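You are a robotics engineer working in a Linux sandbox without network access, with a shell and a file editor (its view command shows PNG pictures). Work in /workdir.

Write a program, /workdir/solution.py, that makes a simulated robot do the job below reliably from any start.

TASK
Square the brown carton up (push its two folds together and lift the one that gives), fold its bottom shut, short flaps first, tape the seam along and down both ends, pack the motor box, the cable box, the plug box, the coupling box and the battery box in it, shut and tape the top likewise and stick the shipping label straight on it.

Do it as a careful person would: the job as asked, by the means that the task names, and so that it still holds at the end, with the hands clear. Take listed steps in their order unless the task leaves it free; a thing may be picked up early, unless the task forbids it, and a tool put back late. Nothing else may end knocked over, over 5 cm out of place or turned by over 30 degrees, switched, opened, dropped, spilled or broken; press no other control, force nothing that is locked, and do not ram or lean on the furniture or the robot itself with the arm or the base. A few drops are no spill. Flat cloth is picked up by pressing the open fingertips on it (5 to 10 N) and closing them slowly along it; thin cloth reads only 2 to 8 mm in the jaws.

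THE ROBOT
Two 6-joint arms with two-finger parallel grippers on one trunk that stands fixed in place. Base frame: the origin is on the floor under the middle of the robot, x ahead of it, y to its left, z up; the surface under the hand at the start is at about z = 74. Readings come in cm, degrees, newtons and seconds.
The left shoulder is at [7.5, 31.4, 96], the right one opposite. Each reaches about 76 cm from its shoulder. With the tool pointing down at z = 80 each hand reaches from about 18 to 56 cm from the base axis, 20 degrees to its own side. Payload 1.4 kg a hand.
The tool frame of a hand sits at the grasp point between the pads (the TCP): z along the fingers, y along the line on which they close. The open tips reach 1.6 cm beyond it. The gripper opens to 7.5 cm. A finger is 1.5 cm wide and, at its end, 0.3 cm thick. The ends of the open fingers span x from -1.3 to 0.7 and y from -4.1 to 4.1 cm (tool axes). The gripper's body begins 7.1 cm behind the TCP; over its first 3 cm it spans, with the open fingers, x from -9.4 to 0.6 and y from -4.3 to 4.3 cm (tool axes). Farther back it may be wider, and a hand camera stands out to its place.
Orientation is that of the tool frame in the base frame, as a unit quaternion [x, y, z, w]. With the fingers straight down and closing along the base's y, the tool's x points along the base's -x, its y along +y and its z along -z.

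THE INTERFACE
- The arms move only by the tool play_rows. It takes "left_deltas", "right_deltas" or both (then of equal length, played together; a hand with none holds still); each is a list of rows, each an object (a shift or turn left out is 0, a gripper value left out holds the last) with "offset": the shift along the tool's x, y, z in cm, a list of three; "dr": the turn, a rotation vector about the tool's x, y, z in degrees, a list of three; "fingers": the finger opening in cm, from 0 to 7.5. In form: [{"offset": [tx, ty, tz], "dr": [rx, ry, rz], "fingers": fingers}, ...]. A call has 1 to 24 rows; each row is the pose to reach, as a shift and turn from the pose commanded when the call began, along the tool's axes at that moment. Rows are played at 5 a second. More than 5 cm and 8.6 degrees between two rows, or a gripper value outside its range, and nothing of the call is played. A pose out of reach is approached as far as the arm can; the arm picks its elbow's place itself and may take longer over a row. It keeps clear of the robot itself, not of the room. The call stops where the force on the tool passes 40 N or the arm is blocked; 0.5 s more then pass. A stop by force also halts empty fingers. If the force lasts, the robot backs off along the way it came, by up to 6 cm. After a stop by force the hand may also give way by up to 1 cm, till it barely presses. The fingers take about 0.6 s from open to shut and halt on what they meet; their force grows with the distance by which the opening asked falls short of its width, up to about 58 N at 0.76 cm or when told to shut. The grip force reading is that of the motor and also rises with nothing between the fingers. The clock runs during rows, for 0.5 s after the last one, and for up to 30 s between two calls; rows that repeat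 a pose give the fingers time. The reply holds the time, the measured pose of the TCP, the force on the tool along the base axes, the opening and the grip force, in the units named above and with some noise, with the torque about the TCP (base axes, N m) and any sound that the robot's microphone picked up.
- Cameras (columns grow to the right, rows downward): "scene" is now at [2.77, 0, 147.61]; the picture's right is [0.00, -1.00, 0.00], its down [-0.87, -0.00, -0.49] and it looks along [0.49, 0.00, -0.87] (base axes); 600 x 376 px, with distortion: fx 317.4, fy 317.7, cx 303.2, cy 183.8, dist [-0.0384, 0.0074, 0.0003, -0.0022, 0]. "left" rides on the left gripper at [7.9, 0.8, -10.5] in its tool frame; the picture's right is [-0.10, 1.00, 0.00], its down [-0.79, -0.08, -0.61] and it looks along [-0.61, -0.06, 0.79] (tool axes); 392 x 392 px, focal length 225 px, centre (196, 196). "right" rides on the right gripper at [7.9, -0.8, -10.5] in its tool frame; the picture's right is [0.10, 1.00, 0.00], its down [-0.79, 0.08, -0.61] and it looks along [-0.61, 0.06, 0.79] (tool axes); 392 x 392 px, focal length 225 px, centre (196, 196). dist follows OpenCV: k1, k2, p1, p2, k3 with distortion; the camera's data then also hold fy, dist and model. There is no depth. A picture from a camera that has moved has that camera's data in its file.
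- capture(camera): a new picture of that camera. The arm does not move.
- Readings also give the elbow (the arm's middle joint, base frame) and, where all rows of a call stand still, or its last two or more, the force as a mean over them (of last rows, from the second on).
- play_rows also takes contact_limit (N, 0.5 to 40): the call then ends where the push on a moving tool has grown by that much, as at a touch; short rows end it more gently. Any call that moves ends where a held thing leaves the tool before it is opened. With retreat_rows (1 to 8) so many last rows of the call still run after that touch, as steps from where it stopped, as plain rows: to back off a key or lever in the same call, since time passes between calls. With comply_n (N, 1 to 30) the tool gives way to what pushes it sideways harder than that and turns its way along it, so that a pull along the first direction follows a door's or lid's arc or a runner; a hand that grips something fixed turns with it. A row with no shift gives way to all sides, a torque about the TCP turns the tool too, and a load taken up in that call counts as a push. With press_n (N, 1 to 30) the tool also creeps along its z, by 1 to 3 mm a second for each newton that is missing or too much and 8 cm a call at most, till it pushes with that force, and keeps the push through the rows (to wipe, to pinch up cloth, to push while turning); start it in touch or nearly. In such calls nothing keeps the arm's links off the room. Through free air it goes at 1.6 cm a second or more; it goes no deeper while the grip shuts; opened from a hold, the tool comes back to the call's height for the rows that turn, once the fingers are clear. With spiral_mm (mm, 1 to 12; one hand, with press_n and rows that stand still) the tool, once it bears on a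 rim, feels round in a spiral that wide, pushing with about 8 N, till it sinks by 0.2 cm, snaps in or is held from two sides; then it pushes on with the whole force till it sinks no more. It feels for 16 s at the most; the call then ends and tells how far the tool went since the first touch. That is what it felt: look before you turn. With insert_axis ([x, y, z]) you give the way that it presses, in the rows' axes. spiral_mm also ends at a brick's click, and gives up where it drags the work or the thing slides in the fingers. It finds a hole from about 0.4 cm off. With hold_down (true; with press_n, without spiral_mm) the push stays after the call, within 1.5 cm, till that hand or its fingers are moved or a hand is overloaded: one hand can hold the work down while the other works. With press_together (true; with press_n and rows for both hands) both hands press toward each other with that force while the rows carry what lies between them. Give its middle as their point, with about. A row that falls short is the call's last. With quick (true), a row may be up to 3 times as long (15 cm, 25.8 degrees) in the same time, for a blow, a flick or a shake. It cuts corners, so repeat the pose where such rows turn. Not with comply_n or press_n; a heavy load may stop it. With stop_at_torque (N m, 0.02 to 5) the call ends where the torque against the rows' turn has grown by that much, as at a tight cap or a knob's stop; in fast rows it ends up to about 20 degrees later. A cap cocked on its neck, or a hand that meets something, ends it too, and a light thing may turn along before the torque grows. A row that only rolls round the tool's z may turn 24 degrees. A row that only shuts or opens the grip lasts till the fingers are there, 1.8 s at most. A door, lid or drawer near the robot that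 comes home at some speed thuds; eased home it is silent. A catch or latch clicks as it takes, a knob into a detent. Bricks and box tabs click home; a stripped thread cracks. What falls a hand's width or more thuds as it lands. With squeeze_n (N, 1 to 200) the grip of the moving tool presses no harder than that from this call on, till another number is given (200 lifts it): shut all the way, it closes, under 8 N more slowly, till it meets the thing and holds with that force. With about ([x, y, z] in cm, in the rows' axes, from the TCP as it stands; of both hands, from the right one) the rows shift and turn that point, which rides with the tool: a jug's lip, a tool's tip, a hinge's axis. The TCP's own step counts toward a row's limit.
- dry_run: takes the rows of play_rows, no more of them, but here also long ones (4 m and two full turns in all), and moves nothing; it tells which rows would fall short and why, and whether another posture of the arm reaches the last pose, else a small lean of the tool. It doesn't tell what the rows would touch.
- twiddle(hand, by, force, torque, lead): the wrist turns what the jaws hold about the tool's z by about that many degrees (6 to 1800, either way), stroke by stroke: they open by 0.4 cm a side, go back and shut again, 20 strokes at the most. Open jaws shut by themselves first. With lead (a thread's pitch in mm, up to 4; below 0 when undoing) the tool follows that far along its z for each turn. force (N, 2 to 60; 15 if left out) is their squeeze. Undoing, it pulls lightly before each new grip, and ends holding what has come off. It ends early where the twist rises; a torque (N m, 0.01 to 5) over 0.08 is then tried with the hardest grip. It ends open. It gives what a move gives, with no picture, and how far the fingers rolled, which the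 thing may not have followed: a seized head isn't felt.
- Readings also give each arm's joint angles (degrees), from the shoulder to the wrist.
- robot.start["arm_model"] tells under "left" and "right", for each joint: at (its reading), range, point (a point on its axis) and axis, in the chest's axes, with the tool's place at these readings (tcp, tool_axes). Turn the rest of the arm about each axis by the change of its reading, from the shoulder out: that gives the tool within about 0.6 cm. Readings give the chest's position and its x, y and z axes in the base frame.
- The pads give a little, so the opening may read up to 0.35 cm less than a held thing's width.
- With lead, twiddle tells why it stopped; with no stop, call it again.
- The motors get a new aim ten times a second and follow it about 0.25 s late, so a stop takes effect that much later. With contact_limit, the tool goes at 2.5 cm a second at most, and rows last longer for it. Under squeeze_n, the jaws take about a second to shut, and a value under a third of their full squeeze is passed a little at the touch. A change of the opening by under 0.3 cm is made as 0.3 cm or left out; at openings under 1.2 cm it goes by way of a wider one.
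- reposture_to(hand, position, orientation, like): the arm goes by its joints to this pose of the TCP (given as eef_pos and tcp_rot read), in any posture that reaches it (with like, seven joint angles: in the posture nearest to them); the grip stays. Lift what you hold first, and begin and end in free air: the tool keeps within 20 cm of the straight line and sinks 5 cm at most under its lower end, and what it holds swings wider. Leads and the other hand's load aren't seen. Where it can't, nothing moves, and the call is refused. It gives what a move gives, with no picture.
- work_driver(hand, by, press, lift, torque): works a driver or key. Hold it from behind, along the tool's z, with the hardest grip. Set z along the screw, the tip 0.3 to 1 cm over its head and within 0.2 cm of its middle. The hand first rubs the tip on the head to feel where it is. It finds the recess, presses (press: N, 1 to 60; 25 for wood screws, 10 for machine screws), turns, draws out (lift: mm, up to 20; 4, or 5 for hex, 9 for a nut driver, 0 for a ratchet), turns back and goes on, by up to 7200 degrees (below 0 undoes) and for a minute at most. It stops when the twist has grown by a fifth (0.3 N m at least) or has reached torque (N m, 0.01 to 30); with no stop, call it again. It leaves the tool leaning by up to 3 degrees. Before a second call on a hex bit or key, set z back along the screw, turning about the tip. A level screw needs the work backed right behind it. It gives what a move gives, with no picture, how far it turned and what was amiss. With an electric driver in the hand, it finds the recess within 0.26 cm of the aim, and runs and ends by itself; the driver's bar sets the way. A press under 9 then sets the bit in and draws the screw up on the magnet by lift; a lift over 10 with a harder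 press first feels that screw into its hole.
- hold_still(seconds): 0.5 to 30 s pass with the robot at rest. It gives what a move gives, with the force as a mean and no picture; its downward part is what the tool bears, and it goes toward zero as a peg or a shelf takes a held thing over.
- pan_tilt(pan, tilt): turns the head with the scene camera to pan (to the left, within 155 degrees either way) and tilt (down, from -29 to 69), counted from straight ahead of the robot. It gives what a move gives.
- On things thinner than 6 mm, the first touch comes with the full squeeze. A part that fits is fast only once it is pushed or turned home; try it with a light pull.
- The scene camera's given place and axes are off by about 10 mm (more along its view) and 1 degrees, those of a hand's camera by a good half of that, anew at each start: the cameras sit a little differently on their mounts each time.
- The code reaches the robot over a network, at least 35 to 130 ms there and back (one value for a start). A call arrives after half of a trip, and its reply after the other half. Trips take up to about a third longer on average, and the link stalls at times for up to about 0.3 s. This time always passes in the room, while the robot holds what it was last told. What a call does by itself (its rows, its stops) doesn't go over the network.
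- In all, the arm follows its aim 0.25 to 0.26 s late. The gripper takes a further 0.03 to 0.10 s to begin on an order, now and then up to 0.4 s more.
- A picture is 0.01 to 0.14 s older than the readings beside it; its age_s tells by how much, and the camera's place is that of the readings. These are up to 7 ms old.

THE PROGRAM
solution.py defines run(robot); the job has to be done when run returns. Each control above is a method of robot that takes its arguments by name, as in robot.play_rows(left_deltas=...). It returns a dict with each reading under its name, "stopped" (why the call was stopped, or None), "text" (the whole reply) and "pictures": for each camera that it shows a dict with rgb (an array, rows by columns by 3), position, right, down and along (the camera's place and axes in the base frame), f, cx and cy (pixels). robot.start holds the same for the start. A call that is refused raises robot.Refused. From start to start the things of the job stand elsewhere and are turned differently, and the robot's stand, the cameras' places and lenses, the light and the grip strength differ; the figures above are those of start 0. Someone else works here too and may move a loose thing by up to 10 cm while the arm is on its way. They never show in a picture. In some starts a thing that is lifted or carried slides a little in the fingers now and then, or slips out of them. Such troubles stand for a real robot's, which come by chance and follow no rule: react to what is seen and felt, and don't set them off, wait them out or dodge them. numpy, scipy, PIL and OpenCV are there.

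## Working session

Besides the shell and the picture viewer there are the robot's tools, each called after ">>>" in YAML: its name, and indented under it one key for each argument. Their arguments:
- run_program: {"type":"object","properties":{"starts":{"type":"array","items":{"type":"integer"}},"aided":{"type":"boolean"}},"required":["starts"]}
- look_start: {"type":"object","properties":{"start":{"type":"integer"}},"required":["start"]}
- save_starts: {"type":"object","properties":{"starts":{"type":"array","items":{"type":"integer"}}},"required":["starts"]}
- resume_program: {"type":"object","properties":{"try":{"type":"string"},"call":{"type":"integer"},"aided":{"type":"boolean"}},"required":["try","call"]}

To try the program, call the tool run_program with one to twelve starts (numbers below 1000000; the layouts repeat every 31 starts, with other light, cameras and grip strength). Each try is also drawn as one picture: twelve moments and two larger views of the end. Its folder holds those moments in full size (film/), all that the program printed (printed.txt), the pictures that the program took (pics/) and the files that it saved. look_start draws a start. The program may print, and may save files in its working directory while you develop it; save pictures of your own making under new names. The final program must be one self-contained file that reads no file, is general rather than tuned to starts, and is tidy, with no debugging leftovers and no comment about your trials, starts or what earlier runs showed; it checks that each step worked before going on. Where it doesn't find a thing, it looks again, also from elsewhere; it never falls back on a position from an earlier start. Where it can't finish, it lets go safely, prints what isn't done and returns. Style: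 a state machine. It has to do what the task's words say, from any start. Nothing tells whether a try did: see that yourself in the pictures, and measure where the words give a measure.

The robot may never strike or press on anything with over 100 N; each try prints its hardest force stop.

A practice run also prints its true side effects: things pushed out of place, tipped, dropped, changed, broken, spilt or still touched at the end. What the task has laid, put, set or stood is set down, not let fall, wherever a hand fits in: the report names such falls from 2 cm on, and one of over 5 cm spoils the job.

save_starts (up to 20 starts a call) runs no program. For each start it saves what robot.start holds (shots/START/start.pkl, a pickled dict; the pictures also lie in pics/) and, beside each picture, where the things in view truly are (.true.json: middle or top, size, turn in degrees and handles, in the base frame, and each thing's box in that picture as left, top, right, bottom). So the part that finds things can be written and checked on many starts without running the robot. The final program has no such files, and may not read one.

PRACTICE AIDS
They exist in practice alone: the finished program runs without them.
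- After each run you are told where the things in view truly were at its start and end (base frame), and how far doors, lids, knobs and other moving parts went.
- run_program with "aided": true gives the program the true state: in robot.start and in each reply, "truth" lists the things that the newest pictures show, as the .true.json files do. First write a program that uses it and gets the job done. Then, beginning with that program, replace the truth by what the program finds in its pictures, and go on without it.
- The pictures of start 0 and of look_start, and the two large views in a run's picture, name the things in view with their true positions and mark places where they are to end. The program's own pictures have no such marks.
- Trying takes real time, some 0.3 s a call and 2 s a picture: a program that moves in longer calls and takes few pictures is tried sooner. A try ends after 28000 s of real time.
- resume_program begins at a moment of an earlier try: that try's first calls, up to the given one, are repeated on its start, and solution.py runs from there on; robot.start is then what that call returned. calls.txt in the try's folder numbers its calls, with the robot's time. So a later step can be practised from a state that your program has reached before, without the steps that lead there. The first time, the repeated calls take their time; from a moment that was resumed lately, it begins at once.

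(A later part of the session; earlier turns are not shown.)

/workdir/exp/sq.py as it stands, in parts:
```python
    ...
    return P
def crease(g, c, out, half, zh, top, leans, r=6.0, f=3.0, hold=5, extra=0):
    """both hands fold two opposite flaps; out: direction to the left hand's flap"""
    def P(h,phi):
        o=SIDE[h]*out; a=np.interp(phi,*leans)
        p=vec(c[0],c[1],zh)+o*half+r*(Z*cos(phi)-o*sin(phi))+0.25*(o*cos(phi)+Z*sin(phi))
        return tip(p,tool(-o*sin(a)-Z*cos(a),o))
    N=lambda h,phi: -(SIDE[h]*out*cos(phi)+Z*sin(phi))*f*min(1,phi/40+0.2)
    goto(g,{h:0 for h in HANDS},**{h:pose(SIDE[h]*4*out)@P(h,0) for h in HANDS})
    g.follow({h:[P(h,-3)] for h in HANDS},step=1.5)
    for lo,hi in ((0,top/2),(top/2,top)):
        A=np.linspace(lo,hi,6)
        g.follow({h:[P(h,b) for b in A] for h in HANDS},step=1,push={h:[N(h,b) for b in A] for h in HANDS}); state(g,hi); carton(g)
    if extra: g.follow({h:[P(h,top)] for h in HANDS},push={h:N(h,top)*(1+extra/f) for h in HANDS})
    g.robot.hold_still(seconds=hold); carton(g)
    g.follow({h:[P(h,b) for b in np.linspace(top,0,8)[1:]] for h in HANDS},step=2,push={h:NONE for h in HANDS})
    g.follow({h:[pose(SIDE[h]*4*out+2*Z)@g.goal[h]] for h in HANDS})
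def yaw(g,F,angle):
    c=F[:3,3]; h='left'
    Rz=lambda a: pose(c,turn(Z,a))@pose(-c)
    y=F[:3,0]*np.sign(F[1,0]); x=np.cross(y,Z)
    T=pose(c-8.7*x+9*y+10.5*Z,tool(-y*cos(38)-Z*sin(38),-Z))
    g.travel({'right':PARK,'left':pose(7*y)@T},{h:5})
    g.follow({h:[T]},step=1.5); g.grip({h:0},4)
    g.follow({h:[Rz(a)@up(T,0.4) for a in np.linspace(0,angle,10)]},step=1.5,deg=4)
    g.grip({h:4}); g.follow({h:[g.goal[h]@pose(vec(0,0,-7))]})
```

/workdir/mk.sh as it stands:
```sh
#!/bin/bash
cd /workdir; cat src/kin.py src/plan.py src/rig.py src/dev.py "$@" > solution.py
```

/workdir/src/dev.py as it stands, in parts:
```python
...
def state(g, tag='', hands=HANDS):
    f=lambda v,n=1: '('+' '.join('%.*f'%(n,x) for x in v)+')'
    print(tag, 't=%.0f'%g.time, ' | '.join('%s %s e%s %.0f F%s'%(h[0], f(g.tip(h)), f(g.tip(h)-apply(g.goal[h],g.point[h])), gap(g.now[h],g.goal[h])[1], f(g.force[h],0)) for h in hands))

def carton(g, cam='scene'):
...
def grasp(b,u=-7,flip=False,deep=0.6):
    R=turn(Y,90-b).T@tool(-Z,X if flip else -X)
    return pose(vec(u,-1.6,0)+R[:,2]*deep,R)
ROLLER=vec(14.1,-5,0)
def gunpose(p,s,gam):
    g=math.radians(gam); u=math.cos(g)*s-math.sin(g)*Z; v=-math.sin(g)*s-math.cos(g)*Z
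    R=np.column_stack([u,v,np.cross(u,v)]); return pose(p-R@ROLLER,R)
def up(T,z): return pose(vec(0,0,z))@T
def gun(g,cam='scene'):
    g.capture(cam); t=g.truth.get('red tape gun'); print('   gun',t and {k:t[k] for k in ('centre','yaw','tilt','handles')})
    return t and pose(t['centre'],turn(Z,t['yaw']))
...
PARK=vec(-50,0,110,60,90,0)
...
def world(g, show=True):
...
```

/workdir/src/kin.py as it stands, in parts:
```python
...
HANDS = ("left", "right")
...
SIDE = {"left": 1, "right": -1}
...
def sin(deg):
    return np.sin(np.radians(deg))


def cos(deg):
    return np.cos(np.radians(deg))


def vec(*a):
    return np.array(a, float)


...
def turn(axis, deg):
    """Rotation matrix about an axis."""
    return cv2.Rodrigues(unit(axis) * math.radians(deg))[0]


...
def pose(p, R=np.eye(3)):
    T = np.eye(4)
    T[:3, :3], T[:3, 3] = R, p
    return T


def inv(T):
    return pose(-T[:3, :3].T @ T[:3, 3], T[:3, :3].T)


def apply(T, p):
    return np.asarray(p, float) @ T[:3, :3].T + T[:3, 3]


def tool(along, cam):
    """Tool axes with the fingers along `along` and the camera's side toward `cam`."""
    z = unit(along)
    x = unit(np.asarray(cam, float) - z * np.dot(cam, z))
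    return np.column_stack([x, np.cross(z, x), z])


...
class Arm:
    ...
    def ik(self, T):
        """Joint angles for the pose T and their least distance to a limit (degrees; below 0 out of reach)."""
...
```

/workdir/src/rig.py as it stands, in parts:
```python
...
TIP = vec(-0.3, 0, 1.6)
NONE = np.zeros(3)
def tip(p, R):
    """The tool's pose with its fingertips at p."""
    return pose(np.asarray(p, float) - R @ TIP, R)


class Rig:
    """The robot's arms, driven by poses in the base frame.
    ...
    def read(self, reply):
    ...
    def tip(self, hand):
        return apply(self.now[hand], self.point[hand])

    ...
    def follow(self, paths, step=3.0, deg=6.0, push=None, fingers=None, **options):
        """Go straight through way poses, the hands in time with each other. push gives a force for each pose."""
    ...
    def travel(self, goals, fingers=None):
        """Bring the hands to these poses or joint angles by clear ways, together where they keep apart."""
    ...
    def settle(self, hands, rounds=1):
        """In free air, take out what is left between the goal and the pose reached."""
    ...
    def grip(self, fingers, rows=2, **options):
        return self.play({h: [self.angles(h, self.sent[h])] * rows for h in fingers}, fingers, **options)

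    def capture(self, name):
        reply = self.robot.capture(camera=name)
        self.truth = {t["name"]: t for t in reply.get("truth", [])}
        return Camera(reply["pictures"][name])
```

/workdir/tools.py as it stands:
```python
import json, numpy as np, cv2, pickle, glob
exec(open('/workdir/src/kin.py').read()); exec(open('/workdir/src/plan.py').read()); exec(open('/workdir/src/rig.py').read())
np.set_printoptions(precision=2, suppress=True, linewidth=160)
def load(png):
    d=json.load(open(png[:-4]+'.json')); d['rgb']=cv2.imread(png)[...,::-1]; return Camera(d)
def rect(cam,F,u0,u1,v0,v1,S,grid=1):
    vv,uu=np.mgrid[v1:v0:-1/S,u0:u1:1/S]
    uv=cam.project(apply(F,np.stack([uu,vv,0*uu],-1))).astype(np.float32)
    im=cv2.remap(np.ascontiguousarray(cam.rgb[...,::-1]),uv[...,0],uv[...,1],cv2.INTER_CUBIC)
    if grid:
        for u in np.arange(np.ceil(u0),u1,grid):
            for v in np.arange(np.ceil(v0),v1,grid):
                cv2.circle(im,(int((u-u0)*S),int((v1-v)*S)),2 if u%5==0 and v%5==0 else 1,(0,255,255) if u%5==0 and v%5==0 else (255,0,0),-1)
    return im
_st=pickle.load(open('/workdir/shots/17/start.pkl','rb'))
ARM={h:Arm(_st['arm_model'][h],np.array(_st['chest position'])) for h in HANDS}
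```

>>> resume_program:
  try: "runs/025_start48"
  call: 29
  aided: true

```text
start 48: the program ran to its end; ended at 106 s after 35 calls; force stops 0; side effects: none; picture: runs/033_start48/film.png
truly, at the start (base frame, cm): brown carton middle [39.0, 8.5, 74.2], turned -90.0 degrees; motor box middle [26.4, 36.3, 76.1], turned -177.0 degrees; brown carton inside top [34.5, 8.5, 82.8], turned -90.0 degrees; cable box middle [61.4, 12.4, 75.8], turned 146.0 degrees; plug box middle [38.8, 33.5, 75.6], turned -85.0 degrees; coupling box middle [60.5, 40.1, 76.0], turned -95.0 degrees; battery box middle [65.4, 28.4, 75.3], turned -27.0 degrees; shipping label middle [64.5, -33.0, 81.5], turned -90.0 degrees; brown carton back bottom flap middle [29.6, -8.5, 75.2], turned to 0.0 degrees (shut 90.0, open 0.0); brown carton front bottom flap middle [29.6, 8.5, 74.2], turned to 0.0 degrees (shut 90.0, open 0.0); brown carton left bottom flap middle [30.0, 12.0, 74.9], turned to 0.0 degrees (shut 90.0, open 0.0); brown carton back wall middle [39.0, -8.5, 75.2], turned to 178.0 degrees (shut 90.0, open 0.0); brown carton left wall middle [39.0, 12.0, 74.9], turned to 2.0 degrees (shut 90.0, open 0.0); brown carton left top flap middle [48.0, 12.0, 74.9], turned to 0.0 degrees (shut 90.0, open 0.0); brown carton back top flap middle [48.4, -8.5, 75.2], turned to 0.0 degrees (shut 90.0, open 0.0); brown carton front top flap middle [48.4, 8.5, 74.2], turned to 0.0 degrees (shut 90.0, open 0.0)
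truly, at the end (base frame, cm): brown carton middle [43.5, -9.7, 87.6], turned 0.0 degrees; motor box middle [26.4, 36.3, 76.1], turned -177.0 degrees; brown carton inside top [43.5, -1.1, 92.1], turned 0.0 degrees; cable box middle [61.4, 12.4, 75.8], turned 146.0 degrees; plug box middle [38.8, 33.5, 75.6], turned -85.0 degrees; coupling box middle [60.5, 40.1, 76.0], turned -95.0 degrees; battery box middle [65.4, 28.4, 75.3], turned -27.0 degrees; shipping label middle [64.5, -33.0, 81.5], turned -90.0 degrees; brown carton front bottom flap middle [43.5, -6.3, 95.3], turned to 52.6 degrees (shut 90.0, open 0.0); brown carton back bottom flap middle [44.0, 4.6, 95.7], turned to 45.4 degrees (shut 90.0, open 0.0); brown carton right bottom flap middle [51.6, -1.0, 92.2], turned to 91.2 degrees (shut 90.0, open 0.0); brown carton left bottom flap middle [35.9, -1.1, 92.1], turned to 92.4 degrees (shut 90.0, open 0.0); brown carton right wall middle [55.9, -1.1, 87.6], turned to 88.3 degrees (shut 90.0, open 0.0); brown carton left wall middle [31.6, -1.0, 87.6], turned to 88.3 degrees (shut 90.0, open 0.0); brown carton right top flap middle [55.9, -1.1, 78.7], turned to -0.0 degrees (shut 90.0, open 0.0); brown carton left top flap middle [31.6, -1.0, 78.7], turned to -0.0 degrees (shut 90.0, open 0.0)
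truly, parts that move: brown carton back bottom flap turns from 90 (shut) to 0 (open) degrees: 0 at the start, -0.7 to 79.5 on the way, 45.4 at the end; brown carton front bottom flap turns from 90 (shut) to 0 (open) degrees: 0 at the start, -1.5 to 90.3 on the way, 52.6 at the end; brown carton left bottom flap turns from 90 (shut) to 0 (open) degrees: 0 at the start, 0 to 155.2 on the way, 92.4 at the end; brown carton back wall turns from 90 (shut) to 0 (open) degrees: 178 at the start, 91.7 to 178 on the way, 91.7 at the end; brown carton left wall turns from 90 (shut) to 0 (open) degrees: 2 at the start, 2 to 88.3 on the way, 88.3 at the end; brown carton left top flap turns from 90 (shut) to 0 (open) degrees: 0 at the start, 0 to 0 on the way, -0 at the end; brown carton back top flap turns from 90 (shut) to 0 (open) degrees: 0 at the start, -1.9 to 1 on the way, -1.8 at the end; brown carton front top flap turns from 90 (shut) to 0 (open) degrees: 0 at the start, -0.6 to 0.2 on the way, 0.2 at the end
     front [35.0, 0.0, 87.6] yaw -89.0 tilt 90; in [43.7, 0.1, 92.1] -89.0; bw=92 lw=88 rw=88 fbf=0 lbf=0 rbf=-0 ltf=0 rtf=-0
76.0 t=49 l (44.1 7.7 94.5) e(0.5 1.1 0.6) 2 F(-8 6 4) | r (44.3 -7.7 94.3) e(0.6 -0.6 0.4) 1 F(-6 -6 2)
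     front [35.2, 0.1, 87.6] yaw -89.0 tilt 90; in [43.9, 0.3, 92.1] -89.0; bw=92 lw=88 rw=88 bbf=-0 fbf=-0 lbf=67 rbf=70 ltf=0
152 t=52 l (43.6 9.0 88.0) e(0.1 -0.2 0.4) 1 F(-7 1 -1) | r (44.0 -9.3 87.7) e(0.3 0.2 0.2) 1 F(-6 -1 0)
     front [35.3, 0.1, 87.6] yaw -89.0 tilt 90; in [44.0, 0.2, 92.1] -89.0; bw=92 lw=88 rw=88 fbf=-1 lbf=153 rbf=151 ltf=-0 rtf=-0
     front [35.3, 0.1, 87.6] yaw -89.0 tilt 90; in [44.0, 0.2, 92.1] -89.0; bw=92 lw=88 rw=88 fbf=-1 lbf=155 rbf=153 ltf=-0 rtf=-0
     front [35.3, 0.1, 87.6] yaw -89.0 tilt 90; in [44.0, 0.2, 92.1] -89.0; lw=88 rw=88 bbf=-1 fbf=-1 lbf=93 rbf=91 ltf=-0 rtf=-0
     front [43.9, -8.8, 87.6] yaw -1.0 tilt 90; in [44.0, -0.1, 92.1] -1.0; bw=92 lw=88 rw=88 bbf=-1 fbf=-1 lbf=92 rbf=91 btf=1 ltf=-0
46.0 t=93 l (45.5 6.1 97.0) e(1.1 2.0 -0.4) 4 F(-8 11 -0) | r (44.8 -5.5 97.0) e(0.5 -1.1 -0.4) 2 F(-8 -9 0)
     front [43.9, -9.4, 87.6] yaw -1.0 tilt 90; in [44.0, -0.8, 92.1] -1.0; lw=88 rw=88 bbf=23 fbf=43 lbf=92 rbf=91 ltf=-0 rtf=-0
92 t=96 l (45.7 3.8 94.4) e(1.3 1.8 1.7) 4 F(-5 7 8) | r (44.9 -3.9 93.0) e(0.5 -1.5 0.3) 3 F(-4 -7 7)
     front [43.9, -9.6, 87.6] yaw -1.0 tilt 90; in [44.0, -1.0, 92.1] -1.0; bw=92 lw=88 rw=88 bbf=69 fbf=90 lbf=92 rbf=91 btf=-2
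     front [43.9, -9.6, 87.6] yaw -1.0 tilt 90; in [44.0, -1.0, 92.1] -1.0; bw=92 lw=88 rw=88 bbf=80 fbf=90 lbf=92 rbf=91 rtf=-0
     front [43.5, -9.7, 87.6] yaw 0.0 tilt 90; in [43.5, -1.1, 92.1] 0.0; lw=88 rw=88 bbf=45 fbf=53 lbf=92 rbf=91 ltf=-0 rtf=-0
```

```bash
cd /workdir && cat exp/e6.py; cat search1.py; tail -4 runs/033_start48/calls.txt
```

```text
def run(robot):
    g = Rig(robot)
    G0=gun(g); h='right'
    T=G0@grasp(90,-6.5)
    goto(g,right=up(T,10)); settle(g,h,up(T,10),1); g.follow({h:[T]}); settle(g,h,T); state(g,'at',[h]); g.capture(h)
    g.grip(h,0); state(g,'shut',[h]); print(g.reply['text'])
    g.follow({h:[up(g.cmd[h],5)]},step=1); state(g,'lift',[h]); gun(g); g.capture(h)
    G1=pose(vec(38,-40,76.9),turn(Z,55)); T=G1@grasp(90,-6.5)
    g.follow({h:[up(T,4),T]},step=1.5); state(g,'down',[h]); g.grip(h,7.5); g.follow({h:[up(T,10)]})
    goto(g,right=up(G1@grasp(75,-6,True),10))
    G1=gun(g); T=G1@grasp(75,-6,True,0.9)
    g.follow({h:[up(T,5)]}); settle(g,h,up(T,5),1); g.follow({h:[T]}); settle(g,h,T); state(g,'at',[h]); g.capture(h)
    g.grip(h,0); state(g,'shut',[h]); g.capture(h)
    g.follow({h:[up(g.cmd[h],10)]},step=1); state(g,'lift',[h]); gun(g); g.capture(h)
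    s=vec(-math.sin(1.1),math.cos(1.1),0)
    P=gunpose(vec(48,-8,84),s,125)@grasp(75,-6,True,0.9)
    print(g.arm[h].ik(P))
    g.follow({h:[up(g.cmd[h],6)]})
    goto(g,right=up(P,6)); g.follow({h:[P]}); state(g,'over',[h]); settle(g,h,P);  state(g,'over',[h]); gun(g); g.capture(h)
    r=look_pose(g,'left',vec(46,-4,77),vec(0.1,-1,-0.5),28); print(r[0])
    g.joints({'left':r[0]}); g.capture('left')
from tools import *
import itertools
st=pickle.load(open('shots/0/start.pkl','rb'))
A={h:Arm(st['arm_model'][h],np.array(st['chest position'])) for h in HANDS}
def grasp(b,u=-7,flip=False):
    R=turn(Y,90-b).T@tool(-Z,X if flip else -X)
    return pose(vec(u,-1.6,0)+R[:,2]*0.6,R)
ROLLER=vec(14.1,-5,0)
def gunpose(p,s,gam):
    g=math.radians(gam); u=math.cos(g)*s-math.sin(g)*Z; v=-math.sin(g)*s-math.cos(g)*Z
    R=np.column_stack([u,v,np.cross(u,v)]); return pose(p-R@ROLLER,R)
if __name__=='__main__':
 print(grasp(45))
 for flip in (False,True):
  res=[]
  for b,phi,cx,cy in itertools.product((30,45,60,75,90,105),range(-30,121,15),(36,40,44,48),(8,0,-8)):
    s=vec(-math.sin(math.radians(phi)),math.cos(math.radians(phi)),0); G=grasp(b,flip=flip)
    out=[];qs=[]
    for top in (93,84.5):
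        c=vec(cx,cy,top); ms=[]
        for ds,dz,gam in ((-13.3,-4,95),(-12,1.3,110),(0,1.3,125),(12,1.3,145),(13.3,-5,150),(13.3,-5,120)):
            q,m=A['right'].ik(gunpose(c+s*ds+Z*dz,s,gam)@G)
            ms.append(m);qs.append(q)
        out.append(ms)
    res.append((min(map(min,out)),b,phi,cx,cy,np.round(out).astype(int).tolist(),qs))
  res.sort(key=lambda r:-r[0])
  for r in res[:10]: print(flip,r[1:-1])
  print(np.array(res[0][-1]).round())
61 102.4 s capture
62 104.8 s play_rows
63 105.8 s play_rows
64 105.8 s capture
```

```bash
cd /workdir && cat >> exp/sq.py <<'E'
GUNBALLS=np.array([(3,0.75,0,6.2),(9.5,-2.5,0,3.2),(13.7,-4.3,0,3.3),(-4,-1.6,0,2),(-8,-1.6,0,1.6),(-11,-1.6,0,1.6),(-14.3,-1.6,0,1.6)])
def hold_gun(g,GR,w=4.5):
    h='right'; B=inv(GR); g.holding='red tape gun'; g.room.things.pop('red tape gun',None)
    g.room.held[h]=np.column_stack([apply(B,GUNBALLS[:,:3]),GUNBALLS[:,3]]); g.load[h]=(w,apply(B,vec(2.5,0,0))); g.point[h]=apply(B,ROLLER); g.GR=GR
def free_gun(g):
    h='right'; g.holding=''; g.room.held[h]=np.zeros((0,4)); g.load[h]=(0,NONE); g.point[h]=TIP
def take_gun(g):
    h='right'; g.travel({'right':PARK,'left':PARK}); G0=gun(g); world(g,False)
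    GR=grasp(90,-6.5); T=G0@GR
    g.travel({h:up(T,9)},{h:5.5}); g.follow({h:[T]},step=1.5); state(g,'at',[h]); g.grip({h:0},4); hold_gun(g,GR)
    g.follow({h:[up(T,4)]},step=1); state(g,'lift',[h]); gun(g)
    G1=pose(vec(38,-40,76.9),turn(Z,55)); T=G1@GR
    g.follow({h:[up(T,4),up(T,0.2)]},step=1.5); state(g,'down',[h]); free_gun(g); g.grip({h:5.5},3); g.follow({h:[up(T,10)]})
    G1=gun(g); world(g,False); GR=grasp(75,-5.5,True,1.2); T=G1@GR
    g.travel({h:T@pose((0,0,-8))}); g.follow({h:[T]},step=1.5); state(g,'at',[h]); g.grip({h:0},4); hold_gun(g,GR); print(g.opening)
    g.follow({h:[up(T,10)]},step=1); state(g,'lift',[h]); gun(g); g.capture(h)
E
cat > exp/e15.py <<'E'
def run(robot):
    g = Rig(robot)
    take_gun(g); F=world(g); c=F[:3,3]; s=-F[:3,0]*np.sign(F[0,0]); h='right'
    top=vec(c[0],c[1],92.9)
    G=lambda ds,dz,gam: gunpose(top+s*ds+Z*dz,s,gam)@g.GR
    print([round(g.arm[h].ik(G(*a))[1]) for a in ((-16,-4,95),(-13.5,-4,95),(-12,1.3,100),(0,1.3,115),(12,1.3,145),(13.5,-5,150),(13.5,-5,120))])
    g.travel({h:G(-17,-3,92)}); state(g,'pre',[h]); gun(g); print(apply(g.now[h]@inv(g.GR),NONE))
    g.settle([h]); state(g,'pre',[h]); gun(g); print(apply(g.now[h]@inv(g.GR),NONE))
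    L=lambda z: tip(top+s*7+Z*z,tool(-s*cos(55)-Z*sin(55),-Z))
    g.travel({'left':L(8)},{'left':7.5}); g.follow({'left':[L(4),L(0.1),L(0)]},step=1,push={'left':[NONE,-8*Z,-14*Z]}); state(g,'hold'); carton(g); g.capture('left')
E
./mk.sh exp/sq.py exp/e15.py
```

```text
(no output)
```

>>> resume_program:
  try: "runs/033_start48"
  call: 63
  aided: true

```text
start 48: the program crashed; ended at 140 s after 22 calls; force stops 0; side effects: pk gun is still touched; picture: runs/034_start48/film.png
truly, at the start (base frame, cm): brown carton middle [39.0, 8.5, 74.2], turned -90.0 degrees; motor box middle [26.4, 36.3, 76.1], turned -177.0 degrees; brown carton inside top [34.5, 8.5, 82.8], turned -90.0 degrees; cable box middle [61.4, 12.4, 75.8], turned 146.0 degrees; plug box middle [38.8, 33.5, 75.6], turned -85.0 degrees; coupling box middle [60.5, 40.1, 76.0], turned -95.0 degrees; battery box middle [65.4, 28.4, 75.3], turned -27.0 degrees; shipping label middle [64.5, -33.0, 81.5], turned -90.0 degrees; brown carton back bottom flap middle [29.6, -8.5, 75.2], turned to 0.0 degrees (shut 90.0, open 0.0); brown carton front bottom flap middle [29.6, 8.5, 74.2], turned to 0.0 degrees (shut 90.0, open 0.0); brown carton left bottom flap middle [30.0, 12.0, 74.9], turned to 0.0 degrees (shut 90.0, open 0.0); brown carton back wall middle [39.0, -8.5, 75.2], turned to 178.0 degrees (shut 90.0, open 0.0); brown carton left wall middle [39.0, 12.0, 74.9], turned to 2.0 degrees (shut 90.0, open 0.0); brown carton left top flap middle [48.0, 12.0, 74.9], turned to 0.0 degrees (shut 90.0, open 0.0); brown carton back top flap middle [48.4, -8.5, 75.2], turned to 0.0 degrees (shut 90.0, open 0.0); brown carton front top flap middle [48.4, 8.5, 74.2], turned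 to 0.0 degrees (shut 90.0, open 0.0)
truly, at the end (base frame, cm): brown carton middle [43.5, -9.7, 87.6], turned 0.0 degrees; motor box middle [26.4, 36.3, 76.1], turned -177.0 degrees; brown carton inside top [43.5, -1.1, 92.1], turned 0.0 degrees; cable box middle [61.4, 12.4, 75.8], turned 146.0 degrees; plug box middle [38.8, 33.5, 75.6], turned -85.0 degrees; coupling box middle [60.5, 40.1, 76.0], turned -95.0 degrees; battery box middle [65.4, 28.4, 75.3], turned -27.0 degrees; shipping label middle [64.5, -33.0, 81.5], turned -90.0 degrees; red tape gun middle [37.5, -39.5, 87.1], turned 62.0 degrees; label feeder middle [67.1, -33.0, 77.7], turned -90.0 degrees; brown carton front bottom flap middle [43.5, -6.3, 95.3], turned to 52.6 degrees (shut 90.0, open 0.0); brown carton left bottom flap middle [35.9, -1.1, 92.1], turned to 92.4 degrees (shut 90.0, open 0.0); brown carton left wall middle [31.6, -1.0, 87.6], turned to 88.3 degrees (shut 90.0, open 0.0)
truly, parts that move: brown carton back bottom flap turns from 90 (shut) to 0 (open) degrees: 0 at the start, -0.7 to 79.5 on the way, 45.4 at the end; brown carton front bottom flap turns from 90 (shut) to 0 (open) degrees: 0 at the start, -1.5 to 90.3 on the way, 52.6 at the end; brown carton left bottom flap turns from 90 (shut) to 0 (open) degrees: 0 at the start, 0 to 155.2 on the way, 92.4 at the end; brown carton back wall turns from 90 (shut) to 0 (open) degrees: 178 at the start, 91.7 to 178 on the way, 91.7 at the end; brown carton left wall turns from 90 (shut) to 0 (open) degrees: 2 at the start, 2 to 88.3 on the way, 88.3 at the end; brown carton left top flap turns from 90 (shut) to 0 (open) degrees: 0 at the start, 0 to 0 on the way, -0 at the end; brown carton back top flap turns from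 90 (shut) to 0 (open) degrees: 0 at the start, -1.2 to 1 on the way, -1 at the end; brown carton front top flap turns from 90 (shut) to 0 (open) degrees: 0 at the start, -0.6 to 5.6 on the way, 1.7 at the end
   gun {'centre': [40.4, -35.6, 76.9], 'yaw': 10.0, 'tilt': 0, 'handles': [[31.5, -38.9, 76.9]]}
at t=117 r (34.0 -38.4 74.6) e(-0.5 -0.1 -0.1) 1 F(0 0 2)
lift t=120 r (55.2 -38.3 81.0) e(0.0 -0.2 0.1) 1 F(-1 0 -8)
   gun {'centre': [40.3, -35.5, 81.0], 'yaw': 14.0, 'tilt': 0, 'handles': [[31.7, -39.4, 81.0]]}
down t=123 r (50.0 -31.3 77.0) e(-0.2 -0.0 -0.1) 1 F(1 2 -0)
   gun {'centre': [37.9, -39.9, 76.9], 'yaw': 59.0, 'tilt': 0, 'handles': [[34.5, -48.8, 76.9]]}
at t=135 r (36.3 -45.1 74.0) e(-0.3 -0.1 -0.1) 1 F(0 -2 3)
{'left': 0.0, 'right': 2.19}
lift t=139 r (50.0 -30.8 87.3) e(0.5 -0.4 0.4) 1 F(-1 -1 -8)
   gun {'centre': [37.6, -39.6, 87.1], 'yaw': 62.0, 'tilt': 1, 'handles': [[34.7, -48.7, 87.1]]}
     front [43.5, -9.7, 87.6] yaw 0.0 tilt 90; in [43.5, -1.1, 92.1] 0.0; lw=88 fbf=53 lbf=92
[-78, -41, -27, 35, 25, 7, 33]
Traceback (most recent call last):
  File "solution.py", line 687, in run
    g.travel({h:G(-17,-3,92)}); state(g,'pre',[h]); gun(g); print(apply(g.now[h]@inv(g.GR),NONE))
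    ~~~~~~~~^^^^^^^^^^^^^^^^^^
  File "solution.py", line 412, in travel
    goals = {h: g if g.ndim == 1 else self.solve(h, g) for h, g in goals.items()}
                                      ~~~~~~~~~~^^^^^^
  File "solution.py", line 386, in solve
    raise Trouble("the %s hand cannot reach %s" % (hand, T[:3, 3].round()))
<run_path>.Trouble: the right hand cannot reach [ 64.   0. 109.]
```

```bash
cd /workdir && cat > s3.py <<'E'
exec(open('tools.py').read()); exec(open('src/dev.py').read())
import itertools
res=[]
for b,phi,cx,cy in itertools.product((60,75,90,105),range(0,121,15),(34,37,40,44,48),(8,4,0,-4,-8)):
    s=vec(-sin(phi),cos(phi),0)*1; s=vec(-sin(phi),-cos(phi),0) if 0 else s
    G=grasp(b,-5.5,True,1.2); out=[];qs=[]
    for top in (92.9,84.3):
        c=vec(cx,cy,top); ms=[]
        for ds,dz,gam in ((-16,-5,92),(-13.3,-5,92),(-12.5,1.3,100),(0,1.3,120),(12,1.3,145),(13.3,-5,145),(14,-5,110)):
            q,m=ARM['right'].ik(gunpose(c+s*ds+Z*dz,s,gam)@G); ms.append(m);qs.append(q)
        out.append(ms)
    res.append((min(map(min,out)),b,phi,cx,cy,np.round(out).astype(int).tolist(),qs))
res.sort(key=lambda r:-r[0])
for r in res[:14]: print(r[1:-1])
print(np.array(res[0][-1]).round())
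for phi in range(0,121,15): print([r[1:-1] for r in res if r[2]==phi][0])
E
python3 s3.py
```

```text
(75, 60, 40, 8, [[51, 54, 53, 73, 44, 43, 68], [51, 54, 61, 58, 44, 42, 55]])
(75, 45, 48, 0, [[54, 57, 54, 73, 43, 42, 66], [54, 57, 64, 60, 43, 42, 59]])
(75, 45, 48, 4, [[53, 58, 50, 65, 42, 41, 63], [59, 61, 69, 68, 42, 41, 63]])
(75, 45, 48, -4, [[49, 52, 57, 69, 44, 43, 63], [49, 52, 59, 53, 44, 40, 50]])
(75, 60, 37, 8, [[53, 56, 61, 70, 40, 39, 64], [53, 56, 63, 54, 40, 39, 53]])
(75, 60, 44, 8, [[39, 46, 41, 71, 50, 48, 70], [50, 52, 59, 63, 50, 41, 58]])
(75, 60, 37, 4, [[48, 51, 58, 63, 40, 38, 57], [48, 51, 58, 46, 40, 38, 44]])
(75, 45, 48, 8, [[49, 53, 44, 55, 38, 40, 56], [63, 66, 64, 70, 41, 40, 61]])
(75, 60, 40, 4, [[47, 49, 56, 66, 44, 43, 59], [47, 49, 56, 50, 44, 37, 45]])
(75, 45, 44, -4, [[50, 52, 60, 64, 39, 37, 59], [50, 52, 60, 47, 39, 37, 46]])
(75, 45, 44, 0, [[55, 58, 65, 70, 38, 37, 61], [55, 58, 66, 54, 38, 37, 55]])
(75, 45, 44, 4, [[60, 63, 61, 69, 37, 36, 59], [60, 63, 70, 62, 37, 36, 59]])
(75, 45, 44, 8, [[62, 65, 56, 62, 37, 36, 57], [65, 65, 74, 66, 37, 36, 57]])
(75, 60, 44, 4, [[43, 48, 47, 71, 50, 48, 62], [46, 48, 54, 55, 48, 36, 49]])
[[ 21.  27.  79.   2.  53. -14.]
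 [ 24.  23.  85.  -0.  56. -12.]
 [ 29.  17.  79.  10.  63. -18.]
 [ 61.   4. 102.  -2.  98. -29.]
 [ 92.  20.  99. -17. 134. -48.]
 [ 93.  26. 105. -29. 135. -47.]
 [ 75.   8. 107. -10. 110. -15.]
 [ 21.  31.  93. -16.  53. -14.]
 [ 24.  28.  99. -18.  56. -12.]
 [ 29.  18.  98.  -9.  63. -18.]
 [ 61.   7. 117. -22.  98. -29.]
 [ 92.  27. 109. -35. 134. -48.]
 [ 93.  37. 111. -46. 135. -47.]
 [ 75.  15. 120. -30. 110. -15.]]
(90, 0, 44, -8, [[29, 30, 45, 34, 22, 21, 27], [16, 17, 28, 34, 22, 21, 27]])
(90, 15, 48, -4, [[46, 46, 57, 52, 34, 33, 42], [27, 27, 43, 43, 34, 33, 40]])
(75, 30, 48, -8, [[58, 62, 70, 66, 34, 33, 55], [58, 57, 61, 55, 34, 33, 55]])
(75, 45, 48, 0, [[54, 57, 54, 73, 43, 42, 66], [54, 57, 64, 60, 43, 42, 59]])
(75, 60, 40, 8, [[51, 54, 53, 73, 44, 43, 68], [51, 54, 61, 58, 44, 42, 55]])
(60, 75, 34, 0, [[35, 44, 42, 65, 33, 32, 54], [43, 44, 51, 46, 33, 32, 37]])
(75, 90, 34, 8, [[18, 31, 35, 61, 36, 26, 43], [30, 31, 35, 44, 22, 17, 28]])
(90, 105, 37, 0, [[4, 4, 4, 9, 14, 0, 14], [4, 4, 4, 9, -5, -19, 9]])
(90, 120, 34, 8, [[-64, -23, 2, 4, 12, 1, 6], [-34, 1, 2, 4, -2, -36, 6]])
```

```bash
cd /workdir && cat > s4.py <<'E'
exec(open('tools.py').read()); exec(open('src/dev.py').read())
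import itertools
def att(o,a,psi,rho):
    o=turn(Z,psi)@o
    return tool(-o*sin(a)-Z*cos(a),o*cos(a)-Z*sin(a))@turn(Z,rho)
def M(h,Ts): return min(ARM[h].ik(T)[1] for T in Ts)
if __name__=='__main__':
  for phi,c in ((45,(46,-2)),(55,(43,0)),(60,(42,2)),(65,(41,2))):
    s=vec(-sin(phi),cos(phi),0); n=vec(cos(phi),sin(phi),0); c=vec(*c,0)
    G=grasp(75,-5.5,True,1.2)
    print(phi,c,'tape',round(M('right',[gunpose(c+s*ds+Z*(dz+top),s,gam)@G for top in (92.9,84.3) for ds,dz,gam in ((-16,-5,92),(-12.5,1.3,100),(0,1.3,120),(13.3,-5,145),(14,-5,110))])))
    for h in HANDS:
        o=SIDE[h]*n; out=[]
        for f,lim in ((0,50),(45,45),(90,45)):
            push=-(o*cos(f)+Z*sin(f)); p=c+92.7*Z+o*8.7+6.5*(Z*cos(f)-o*sin(f))
            R=[(round(M(h,[tip(p,att(o,a,psi,rho)),tip(p+3*o*(f==0),att(o,a,psi,rho))])),a,psi,rho) for a in range(10,100,10) for psi in range(-60,61,10) for rho in (0,) if att(o,a,psi,0)[:,2]@push>=cos(lim)]
            out.append(max(R))
        print('   long',h,out)
        res=[]
        for a,sg in itertools.product((32,38),(1,-1)):
          for rho in (0,45,90,-45,-90):
            for s0 in range(20,130,10):
              P=lambda z,sp,g=0: tip(c+z*Z+o*(8.7+g),turn(n,sp)@tool(-s*cos(a)-o*sin(a),-Z)@turn(Z,rho))
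              res.append((round(M(h,[P(86,s0,3),P(86,s0),P(96,s0),P(96,s0+30)])),a,rho,s0))
        print('   hang',h,sorted(set(res))[-3:],[r for r in sorted(set(res)) if r[2]==0][-1])
E
python3 s4.py
```

```text
45 [46. -2.  0.] tape 40
   long left [(10, 90, 50, 0), (52, 50, 60, 0), (48, 40, 60, 0)]
   hang left [(16, 38, 45, 20), (19, 32, -90, 20), (25, 32, 45, 20)] (11, 32, 0, 20)
   long right [(55, 50, 20, 0), (65, 50, 10, 0), (67, 40, -10, 0)]
   hang right [(43, 38, -90, 90), (43, 38, -45, 90), (45, 32, -90, 70)] (43, 32, 0, 90)
55 [43.  0.  0.] tape 36
   long left [(31, 60, 40, 0), (59, 50, 60, 0), (59, 40, 60, 0)]
   hang left [(30, 32, -90, 30), (31, 32, 0, 20), (33, 32, 45, 20)] (31, 32, 0, 20)
   long right [(56, 50, 10, 0), (63, 50, -40, 0), (67, 40, -10, 0)]
   hang right [(41, 32, -45, 70), (42, 38, -90, 90), (42, 38, -45, 90)] (40, 32, 0, 80)
60 [42.  2.  0.] tape 34
   long left [(32, 60, 40, 0), (61, 50, 60, 0), (62, 40, 60, 0)]
   hang left [(33, 32, 0, 20), (34, 32, 45, 20), (36, 32, 45, 30)] (33, 32, 0, 20)
   long right [(54, 50, 10, 0), (63, 50, 0, 0), (67, 40, -20, 0)]
   hang right [(40, 38, -90, 80), (41, 38, -45, 80), (41, 38, 0, 90)] (41, 38, 0, 90)
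65 [41.  2.  0.] tape 30
   long left [(34, 60, 40, 0), (63, 50, 60, 0), (65, 40, 60, 0)]
   hang left [(37, 32, -90, 30), (38, 32, -45, 30), (40, 32, 0, 30)] (40, 32, 0, 30)
   long right [(56, 50, 0, 0), (64, 50, 0, 0), (67, 40, -20, 0)]
   hang right [(39, 38, -90, 80), (39, 38, -45, 80), (39, 38, 0, 80)] (39, 38, 0, 80)
```

```bash
cd /workdir && python3 - <<'E'
s=open('exp/sq.py').read()
s=s.replace("hold=5, extra=0):","hold=5, extra=0, psi={'left':0,'right':0}):")
s=s.replace("        return tip(p,tool(-o*sin(a)-Z*cos(a),o))\n    N=","        o=turn(Z,psi[h])@o\n        return tip(p,tool(-o*sin(a)-Z*cos(a),o))\n    N=")
s=s.replace("def yaw(g,F,angle):","def yaw(g,F,angle,to):").replace("Rz=lambda a: pose(c,turn(Z,a))@pose(-c)\n    y=F","Rz=lambda a: pose(c+(vec(*to,c[2])-c)*a/angle,turn(Z,a))@pose(-c)\n    y=F")
open('exp/sq.py','w').write(s)
E
sed -n 30,50p runs/033_start48/calls.txt | tr '\n' ';'
cat > exp/e15.py <<'E'
def run(robot):
    g = Rig(robot)
    F=world(g); yaw(g,F,56,(43,0)); F=world(g); c=F[:3,3]
    crease(g,c,F[:3,1]*np.sign(F[1,1]),8.7,92.7,92,((0,90),(60,35)),r=7,f=4.5,extra=4,psi={'left':40,'right':0})
    F=world(g)
    take_gun(g); F=world(g); c=F[:3,3]; s=-F[:3,0]*np.sign(F[0,0]); h='right'
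    top=vec(c[0],c[1],92.9)
    G=lambda ds,dz,gam: gunpose(top+s*ds+Z*dz,s,gam)@g.GR
    g.travel({h:G(-17,-3,92)}); state(g,'pre',[h]); gun(g); print(apply(g.now[h]@inv(g.GR),NONE))
    g.settle([h]); state(g,'pre',[h]); gun(g); print(apply(g.now[h]@inv(g.GR),NONE))
    L=lambda z: tip(top+s*7+Z*z,tool(-s*cos(55)-Z*sin(55),-Z))
    g.travel({'left':L(8)},{'left':7.5}); g.follow({'left':[L(4),L(0.1),L(0)]},step=1,push={'left':[NONE,-8*Z,-14*Z]}); state(g,'hold'); carton(g); g.capture('left')
E
./mk.sh exp/sq.py exp/e15.py
```

```text
30 40.1 s capture;31 41.1 s play_rows;32 45.1 s play_rows;33 46.3 s play_rows;34 49.1 s play_rows;35 49.1 s capture;36 52.0 s play_rows;37 52.0 s capture;38 57.6 s hold_still;39 57.6 s capture;40 61.3 s play_rows;41 62.5 s play_rows;42 62.6 s capture;43 68.2 s play_rows;44 68.9 s play_rows;45 70.5 s play_rows;46 72.3 s play_rows;47 77.7 s play_rows;48 79.1 s play_rows;49 80.7 s play_rows;50 81.8 s play_rows;
```

>>> resume_program:
  try: "runs/033_start48"
  call: 41
  aided: true

```text
start 48: the program ran to its end; ended at 150 s after 51 calls; force stops 0; side effects: pk carton back bottom is still touched; pk carton front bottom is still touched; pk gun is still touched; picture: runs/035_start48/film.png
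truly, at the start (base frame, cm): brown carton middle [39.0, 8.5, 74.2], turned -90.0 degrees; motor box middle [26.4, 36.3, 76.1], turned -177.0 degrees; brown carton inside top [34.5, 8.5, 82.8], turned -90.0 degrees; cable box middle [61.4, 12.4, 75.8], turned 146.0 degrees; plug box middle [38.8, 33.5, 75.6], turned -85.0 degrees; coupling box middle [60.5, 40.1, 76.0], turned -95.0 degrees; battery box middle [65.4, 28.4, 75.3], turned -27.0 degrees; shipping label middle [64.5, -33.0, 81.5], turned -90.0 degrees; brown carton back bottom flap middle [29.6, -8.5, 75.2], turned to 0.0 degrees (shut 90.0, open 0.0); brown carton front bottom flap middle [29.6, 8.5, 74.2], turned to 0.0 degrees (shut 90.0, open 0.0); brown carton left bottom flap middle [30.0, 12.0, 74.9], turned to 0.0 degrees (shut 90.0, open 0.0); brown carton back wall middle [39.0, -8.5, 75.2], turned to 178.0 degrees (shut 90.0, open 0.0); brown carton left wall middle [39.0, 12.0, 74.9], turned to 2.0 degrees (shut 90.0, open 0.0); brown carton left top flap middle [48.0, 12.0, 74.9], turned to 0.0 degrees (shut 90.0, open 0.0); brown carton back top flap middle [48.4, -8.5, 75.2], turned to 0.0 degrees (shut 90.0, open 0.0); brown carton front top flap middle [48.4, 8.5, 74.2], turned to 0.0 degrees (shut 90.0, open 0.0)
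truly, at the end (base frame, cm): brown carton middle [37.6, -7.4, 87.6], turned -34.0 degrees; motor box middle [26.4, 36.3, 76.1], turned -177.0 degrees; brown carton inside top [42.4, -0.2, 92.1], turned -34.0 degrees; plug box middle [38.8, 33.5, 75.6], turned -85.0 degrees; shipping label middle [64.5, -33.0, 81.5], turned -90.0 degrees; brown carton left bottom flap middle [36.1, 3.9, 92.1], turned to 92.5 degrees (shut 90.0, open 0.0); brown carton left wall middle [32.6, 6.4, 87.6], turned to 87.7 degrees (shut 90.0, open 0.0); red tape gun middle [61.0, -12.5, 104.6], turned -12.0 degrees; brown carton back bottom flap middle [45.4, 3.0, 93.1], turned to 84.9 degrees (shut 90.0, open 0.0); brown carton front bottom flap middle [40.0, -3.8, 92.7], turned to 90.3 degrees (shut 90.0, open 0.0); brown carton back wall middle [47.9, 6.6, 87.6], turned to 92.3 degrees (shut 90.0, open 0.0); brown carton right bottom flap middle [49.3, -4.7, 92.2], turned to 91.3 degrees (shut 90.0, open 0.0); brown carton left top flap middle [32.6, 6.4, 78.6], turned to -0.0 degrees (shut 90.0, open 0.0); brown carton front top flap middle [37.6, -7.3, 78.3], turned to 1.9 degrees (shut 90.0, open 0.0); brown carton right wall middle [52.8, -7.3, 87.6], turned to 87.7 degrees (shut 90.0, open 0.0); label feeder middle [67.1, -33.0, 77.7], turned -90.0 degrees
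truly, parts that move: brown carton back bottom flap turns from 90 (shut) to 0 (open) degrees: 0 at the start, -0.7 to 84.9 on the way, 84.9 at the end; brown carton front bottom flap turns from 90 (shut) to 0 (open) degrees: 0 at the start, -1.6 to 90.3 on the way, 90.3 at the end; brown carton left bottom flap turns from 90 (shut) to 0 (open) degrees: 0 at the start, 0 to 155.2 on the way, 92.5 at the end; brown carton back wall turns from 90 (shut) to 0 (open) degrees: 178 at the start, 92.2 to 178 on the way, 92.3 at the end; brown carton left wall turns from 90 (shut) to 0 (open) degrees: 2 at the start, 2 to 87.8 on the way, 87.7 at the end; brown carton left top flap turns from 90 (shut) to 0 (open) degrees: 0 at the start, 0 to 0 on the way, -0 at the end; brown carton back top flap turns from 90 (shut) to 0 (open) degrees: 0 at the start, 0 to 2.7 on the way, 0.6 at the end; brown carton front top flap turns from 90 (shut) to 0 (open) degrees: 0 at the start, -0.6 to 2.2 on the way, 1.9 at the end
     front [35.3, 0.1, 87.6] yaw -89.0 tilt 90; in [44.0, 0.2, 92.1] -89.0; lw=88 rw=88 bbf=-1 fbf=-1 lbf=93 rbf=91 ltf=-0 rtf=-0
     front [37.9, -7.1, 87.6] yaw -34.0 tilt 90; bw=92 lw=88 rw=88 bbf=-1 fbf=-2 lbf=92 rbf=91 ftf=-0 ltf=-0
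46.0 t=89 l (45.7 4.0 98.0) e(0.6 0.8 0.3) 1 F(-5 8 1) | r (40.6 -3.9 97.0) e(-0.2 -0.7 -0.8) 2 F(-6 -7 -0)
     front [38.0, -6.9, 87.6] yaw -34.0 tilt 90; in [42.8, 0.3, 92.1] -34.0; bw=92 lw=88 rw=88 bbf=37 fbf=42 lbf=92 rbf=91 btf=2 ftf=-0
92 t=92 l (45.2 3.3 94.2) e(1.3 2.0 1.5) 4 F(-7 12 6) | r (41.7 -2.8 93.0) e(-0.3 -1.3 0.3) 4 F(-7 -11 4)
     front [38.0, -6.9, 87.6] yaw -34.0 tilt 90; in [42.8, 0.3, 92.1] -34.0; lw=88 rw=88 bbf=77 fbf=90 lbf=92 rbf=91 ftf=-1 ltf=-0 rtf=-0
     front [38.0, -6.9, 87.6] yaw -34.0 tilt 90; in [42.8, 0.3, 92.1] -34.0; lw=88 rw=88 bbf=78 fbf=90 lbf=92 rbf=91 ftf=-0 ltf=-0 rtf=-0
     front [37.5, -7.5, 87.6] yaw -34.0 tilt 90; bw=92 lw=88 rw=88 bbf=44 fbf=53 lbf=92 rbf=91 btf=0 ftf=2
   gun {'centre': [40.4, -35.6, 76.9], 'yaw': 10.0, 'tilt': 0, 'handles': [[31.5, -38.9, 76.9]]}
no walls
at t=112 r (34.2 -38.4 74.6) e(-0.4 -0.2 -0.1) 1 F(0 -0 2)
lift t=115 r (55.1 -38.2 80.9) e(-0.0 -0.2 0.0) 1 F(-2 -0 -9)
   gun {'centre': [40.2, -35.5, 80.9], 'yaw': 14.0, 'tilt': 0, 'handles': [[31.5, -39.4, 81.0]]}
down t=118 r (50.0 -31.3 77.1) e(-0.2 -0.0 -0.0) 1 F(1 1 0)
   gun {'centre': [38.0, -40.0, 76.9], 'yaw': 58.0, 'tilt': 0, 'handles': [[34.5, -48.8, 76.9]]}
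at t=130 r (36.4 -45.1 74.1) e(-0.3 0.1 -0.0) 1 F(0 -2 3)
{'left': 0.0, 'right': 2.19}
lift t=134 r (50.2 -31.0 87.2) e(0.5 -0.3 0.3) 1 F(-2 -1 -8)
   gun {'centre': [37.6, -39.7, 86.8], 'yaw': 61.0, 'tilt': 2, 'handles': [[34.6, -48.7, 87.0]]}
     front [37.5, -7.5, 87.6] yaw -34.0 tilt 90; fbf=53 rbf=91 ftf=2 rtf=-0
pre t=142 r (56.5 -10.0 90.2) e(-0.2 0.0 0.3) 1 F(-8 -2 -7)
   gun {'centre': [60.8, -12.7, 104.5], 'yaw': -13.0, 'tilt': 92, 'handles': [[58.3, -11.5, 113.6]]}
[ 60.36 -12.58 104.45]
pre t=143 r (56.8 -10.1 90.1) e(0.0 -0.1 0.2) 0 F(-11 -2 -8)
   gun {'centre': [60.9, -12.6, 104.5], 'yaw': -13.0, 'tilt': 92, 'handles': [[58.4, -11.4, 113.6]]}
[ 60.49 -12.5  104.39]
hold t=150 l (37.1 3.9 93.2) e(0.3 0.5 0.3) 2 F(0 0 19) | r (57.0 -10.0 90.2) e(0.2 0.0 0.3) 1 F(-10 -1 -7)
     front [37.6, -7.4, 87.6] yaw -34.0 tilt 90; lw=88 bbf=85 fbf=90 lbf=92 rbf=91 ftf=2 ltf=-0
```

```bash
cd /workdir && tail -3 runs/035_start48/calls.txt; cat > exp/e16.py <<'E'
def noise(g):
    k=[k for k in g.reply if not any(k.endswith(x) for x in ('eef_pos','tcp_rot','force','torque','opening','angles','elbow','time_s','position','axes','tilt','text','stopped','pictures','truth'))]
    if k: print('   >>',{x:g.reply[x] for x in k})
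def run(robot):
    g = Rig(robot)
    F=world(g); c=F[:3,3]; s=-F[:3,0]*np.sign(F[0,0]); h='right'
    top=vec(c[0],c[1],92.9); S=pose(top,np.column_stack([s,np.cross(Z,s),Z]))
    G=lambda ds,dz,gam: gunpose(top+s*ds+Z*dz,s,gam)@g.GR
    def go(*steps):
        g.follow({h:[G(*x[:3]) for x in steps]},step=1,deg=3,push={h:[s*x[3]+Z*x[4] for x in steps]})
        print(steps[-1],'roller',apply(inv(S),g.tip(h)),'F',g.force[h]@S[:3,:3],'open',g.opening[h]); noise(g)
    g.follow({'left':[g.goal['left']]},push={'left':-20*Z})
    go((-13.6,-4,92,0,0),(-13.5,-4,92,5,0)); carton(g); print([k for k in g.truth if 'carton' not in k])
    go((-13.5,-1.5,92,5,2)); 
    go((-13.5,0,92,5,2),(-13.2,0.9,95,5,-2),(-12.3,1.25,98,3,-6)); carton(g); g.capture('left')
    go((-8,1.25,102,3,-8)); go((-3,1.25,102,3,-8)); carton(g); g.capture('left'); g.capture('right'); print([k for k in g.truth if 'carton' not in k])
E
./mk.sh exp/sq.py exp/e16.py
```

```text
90 150.2 s play_rows
91 150.2 s capture
92 150.3 s capture
```

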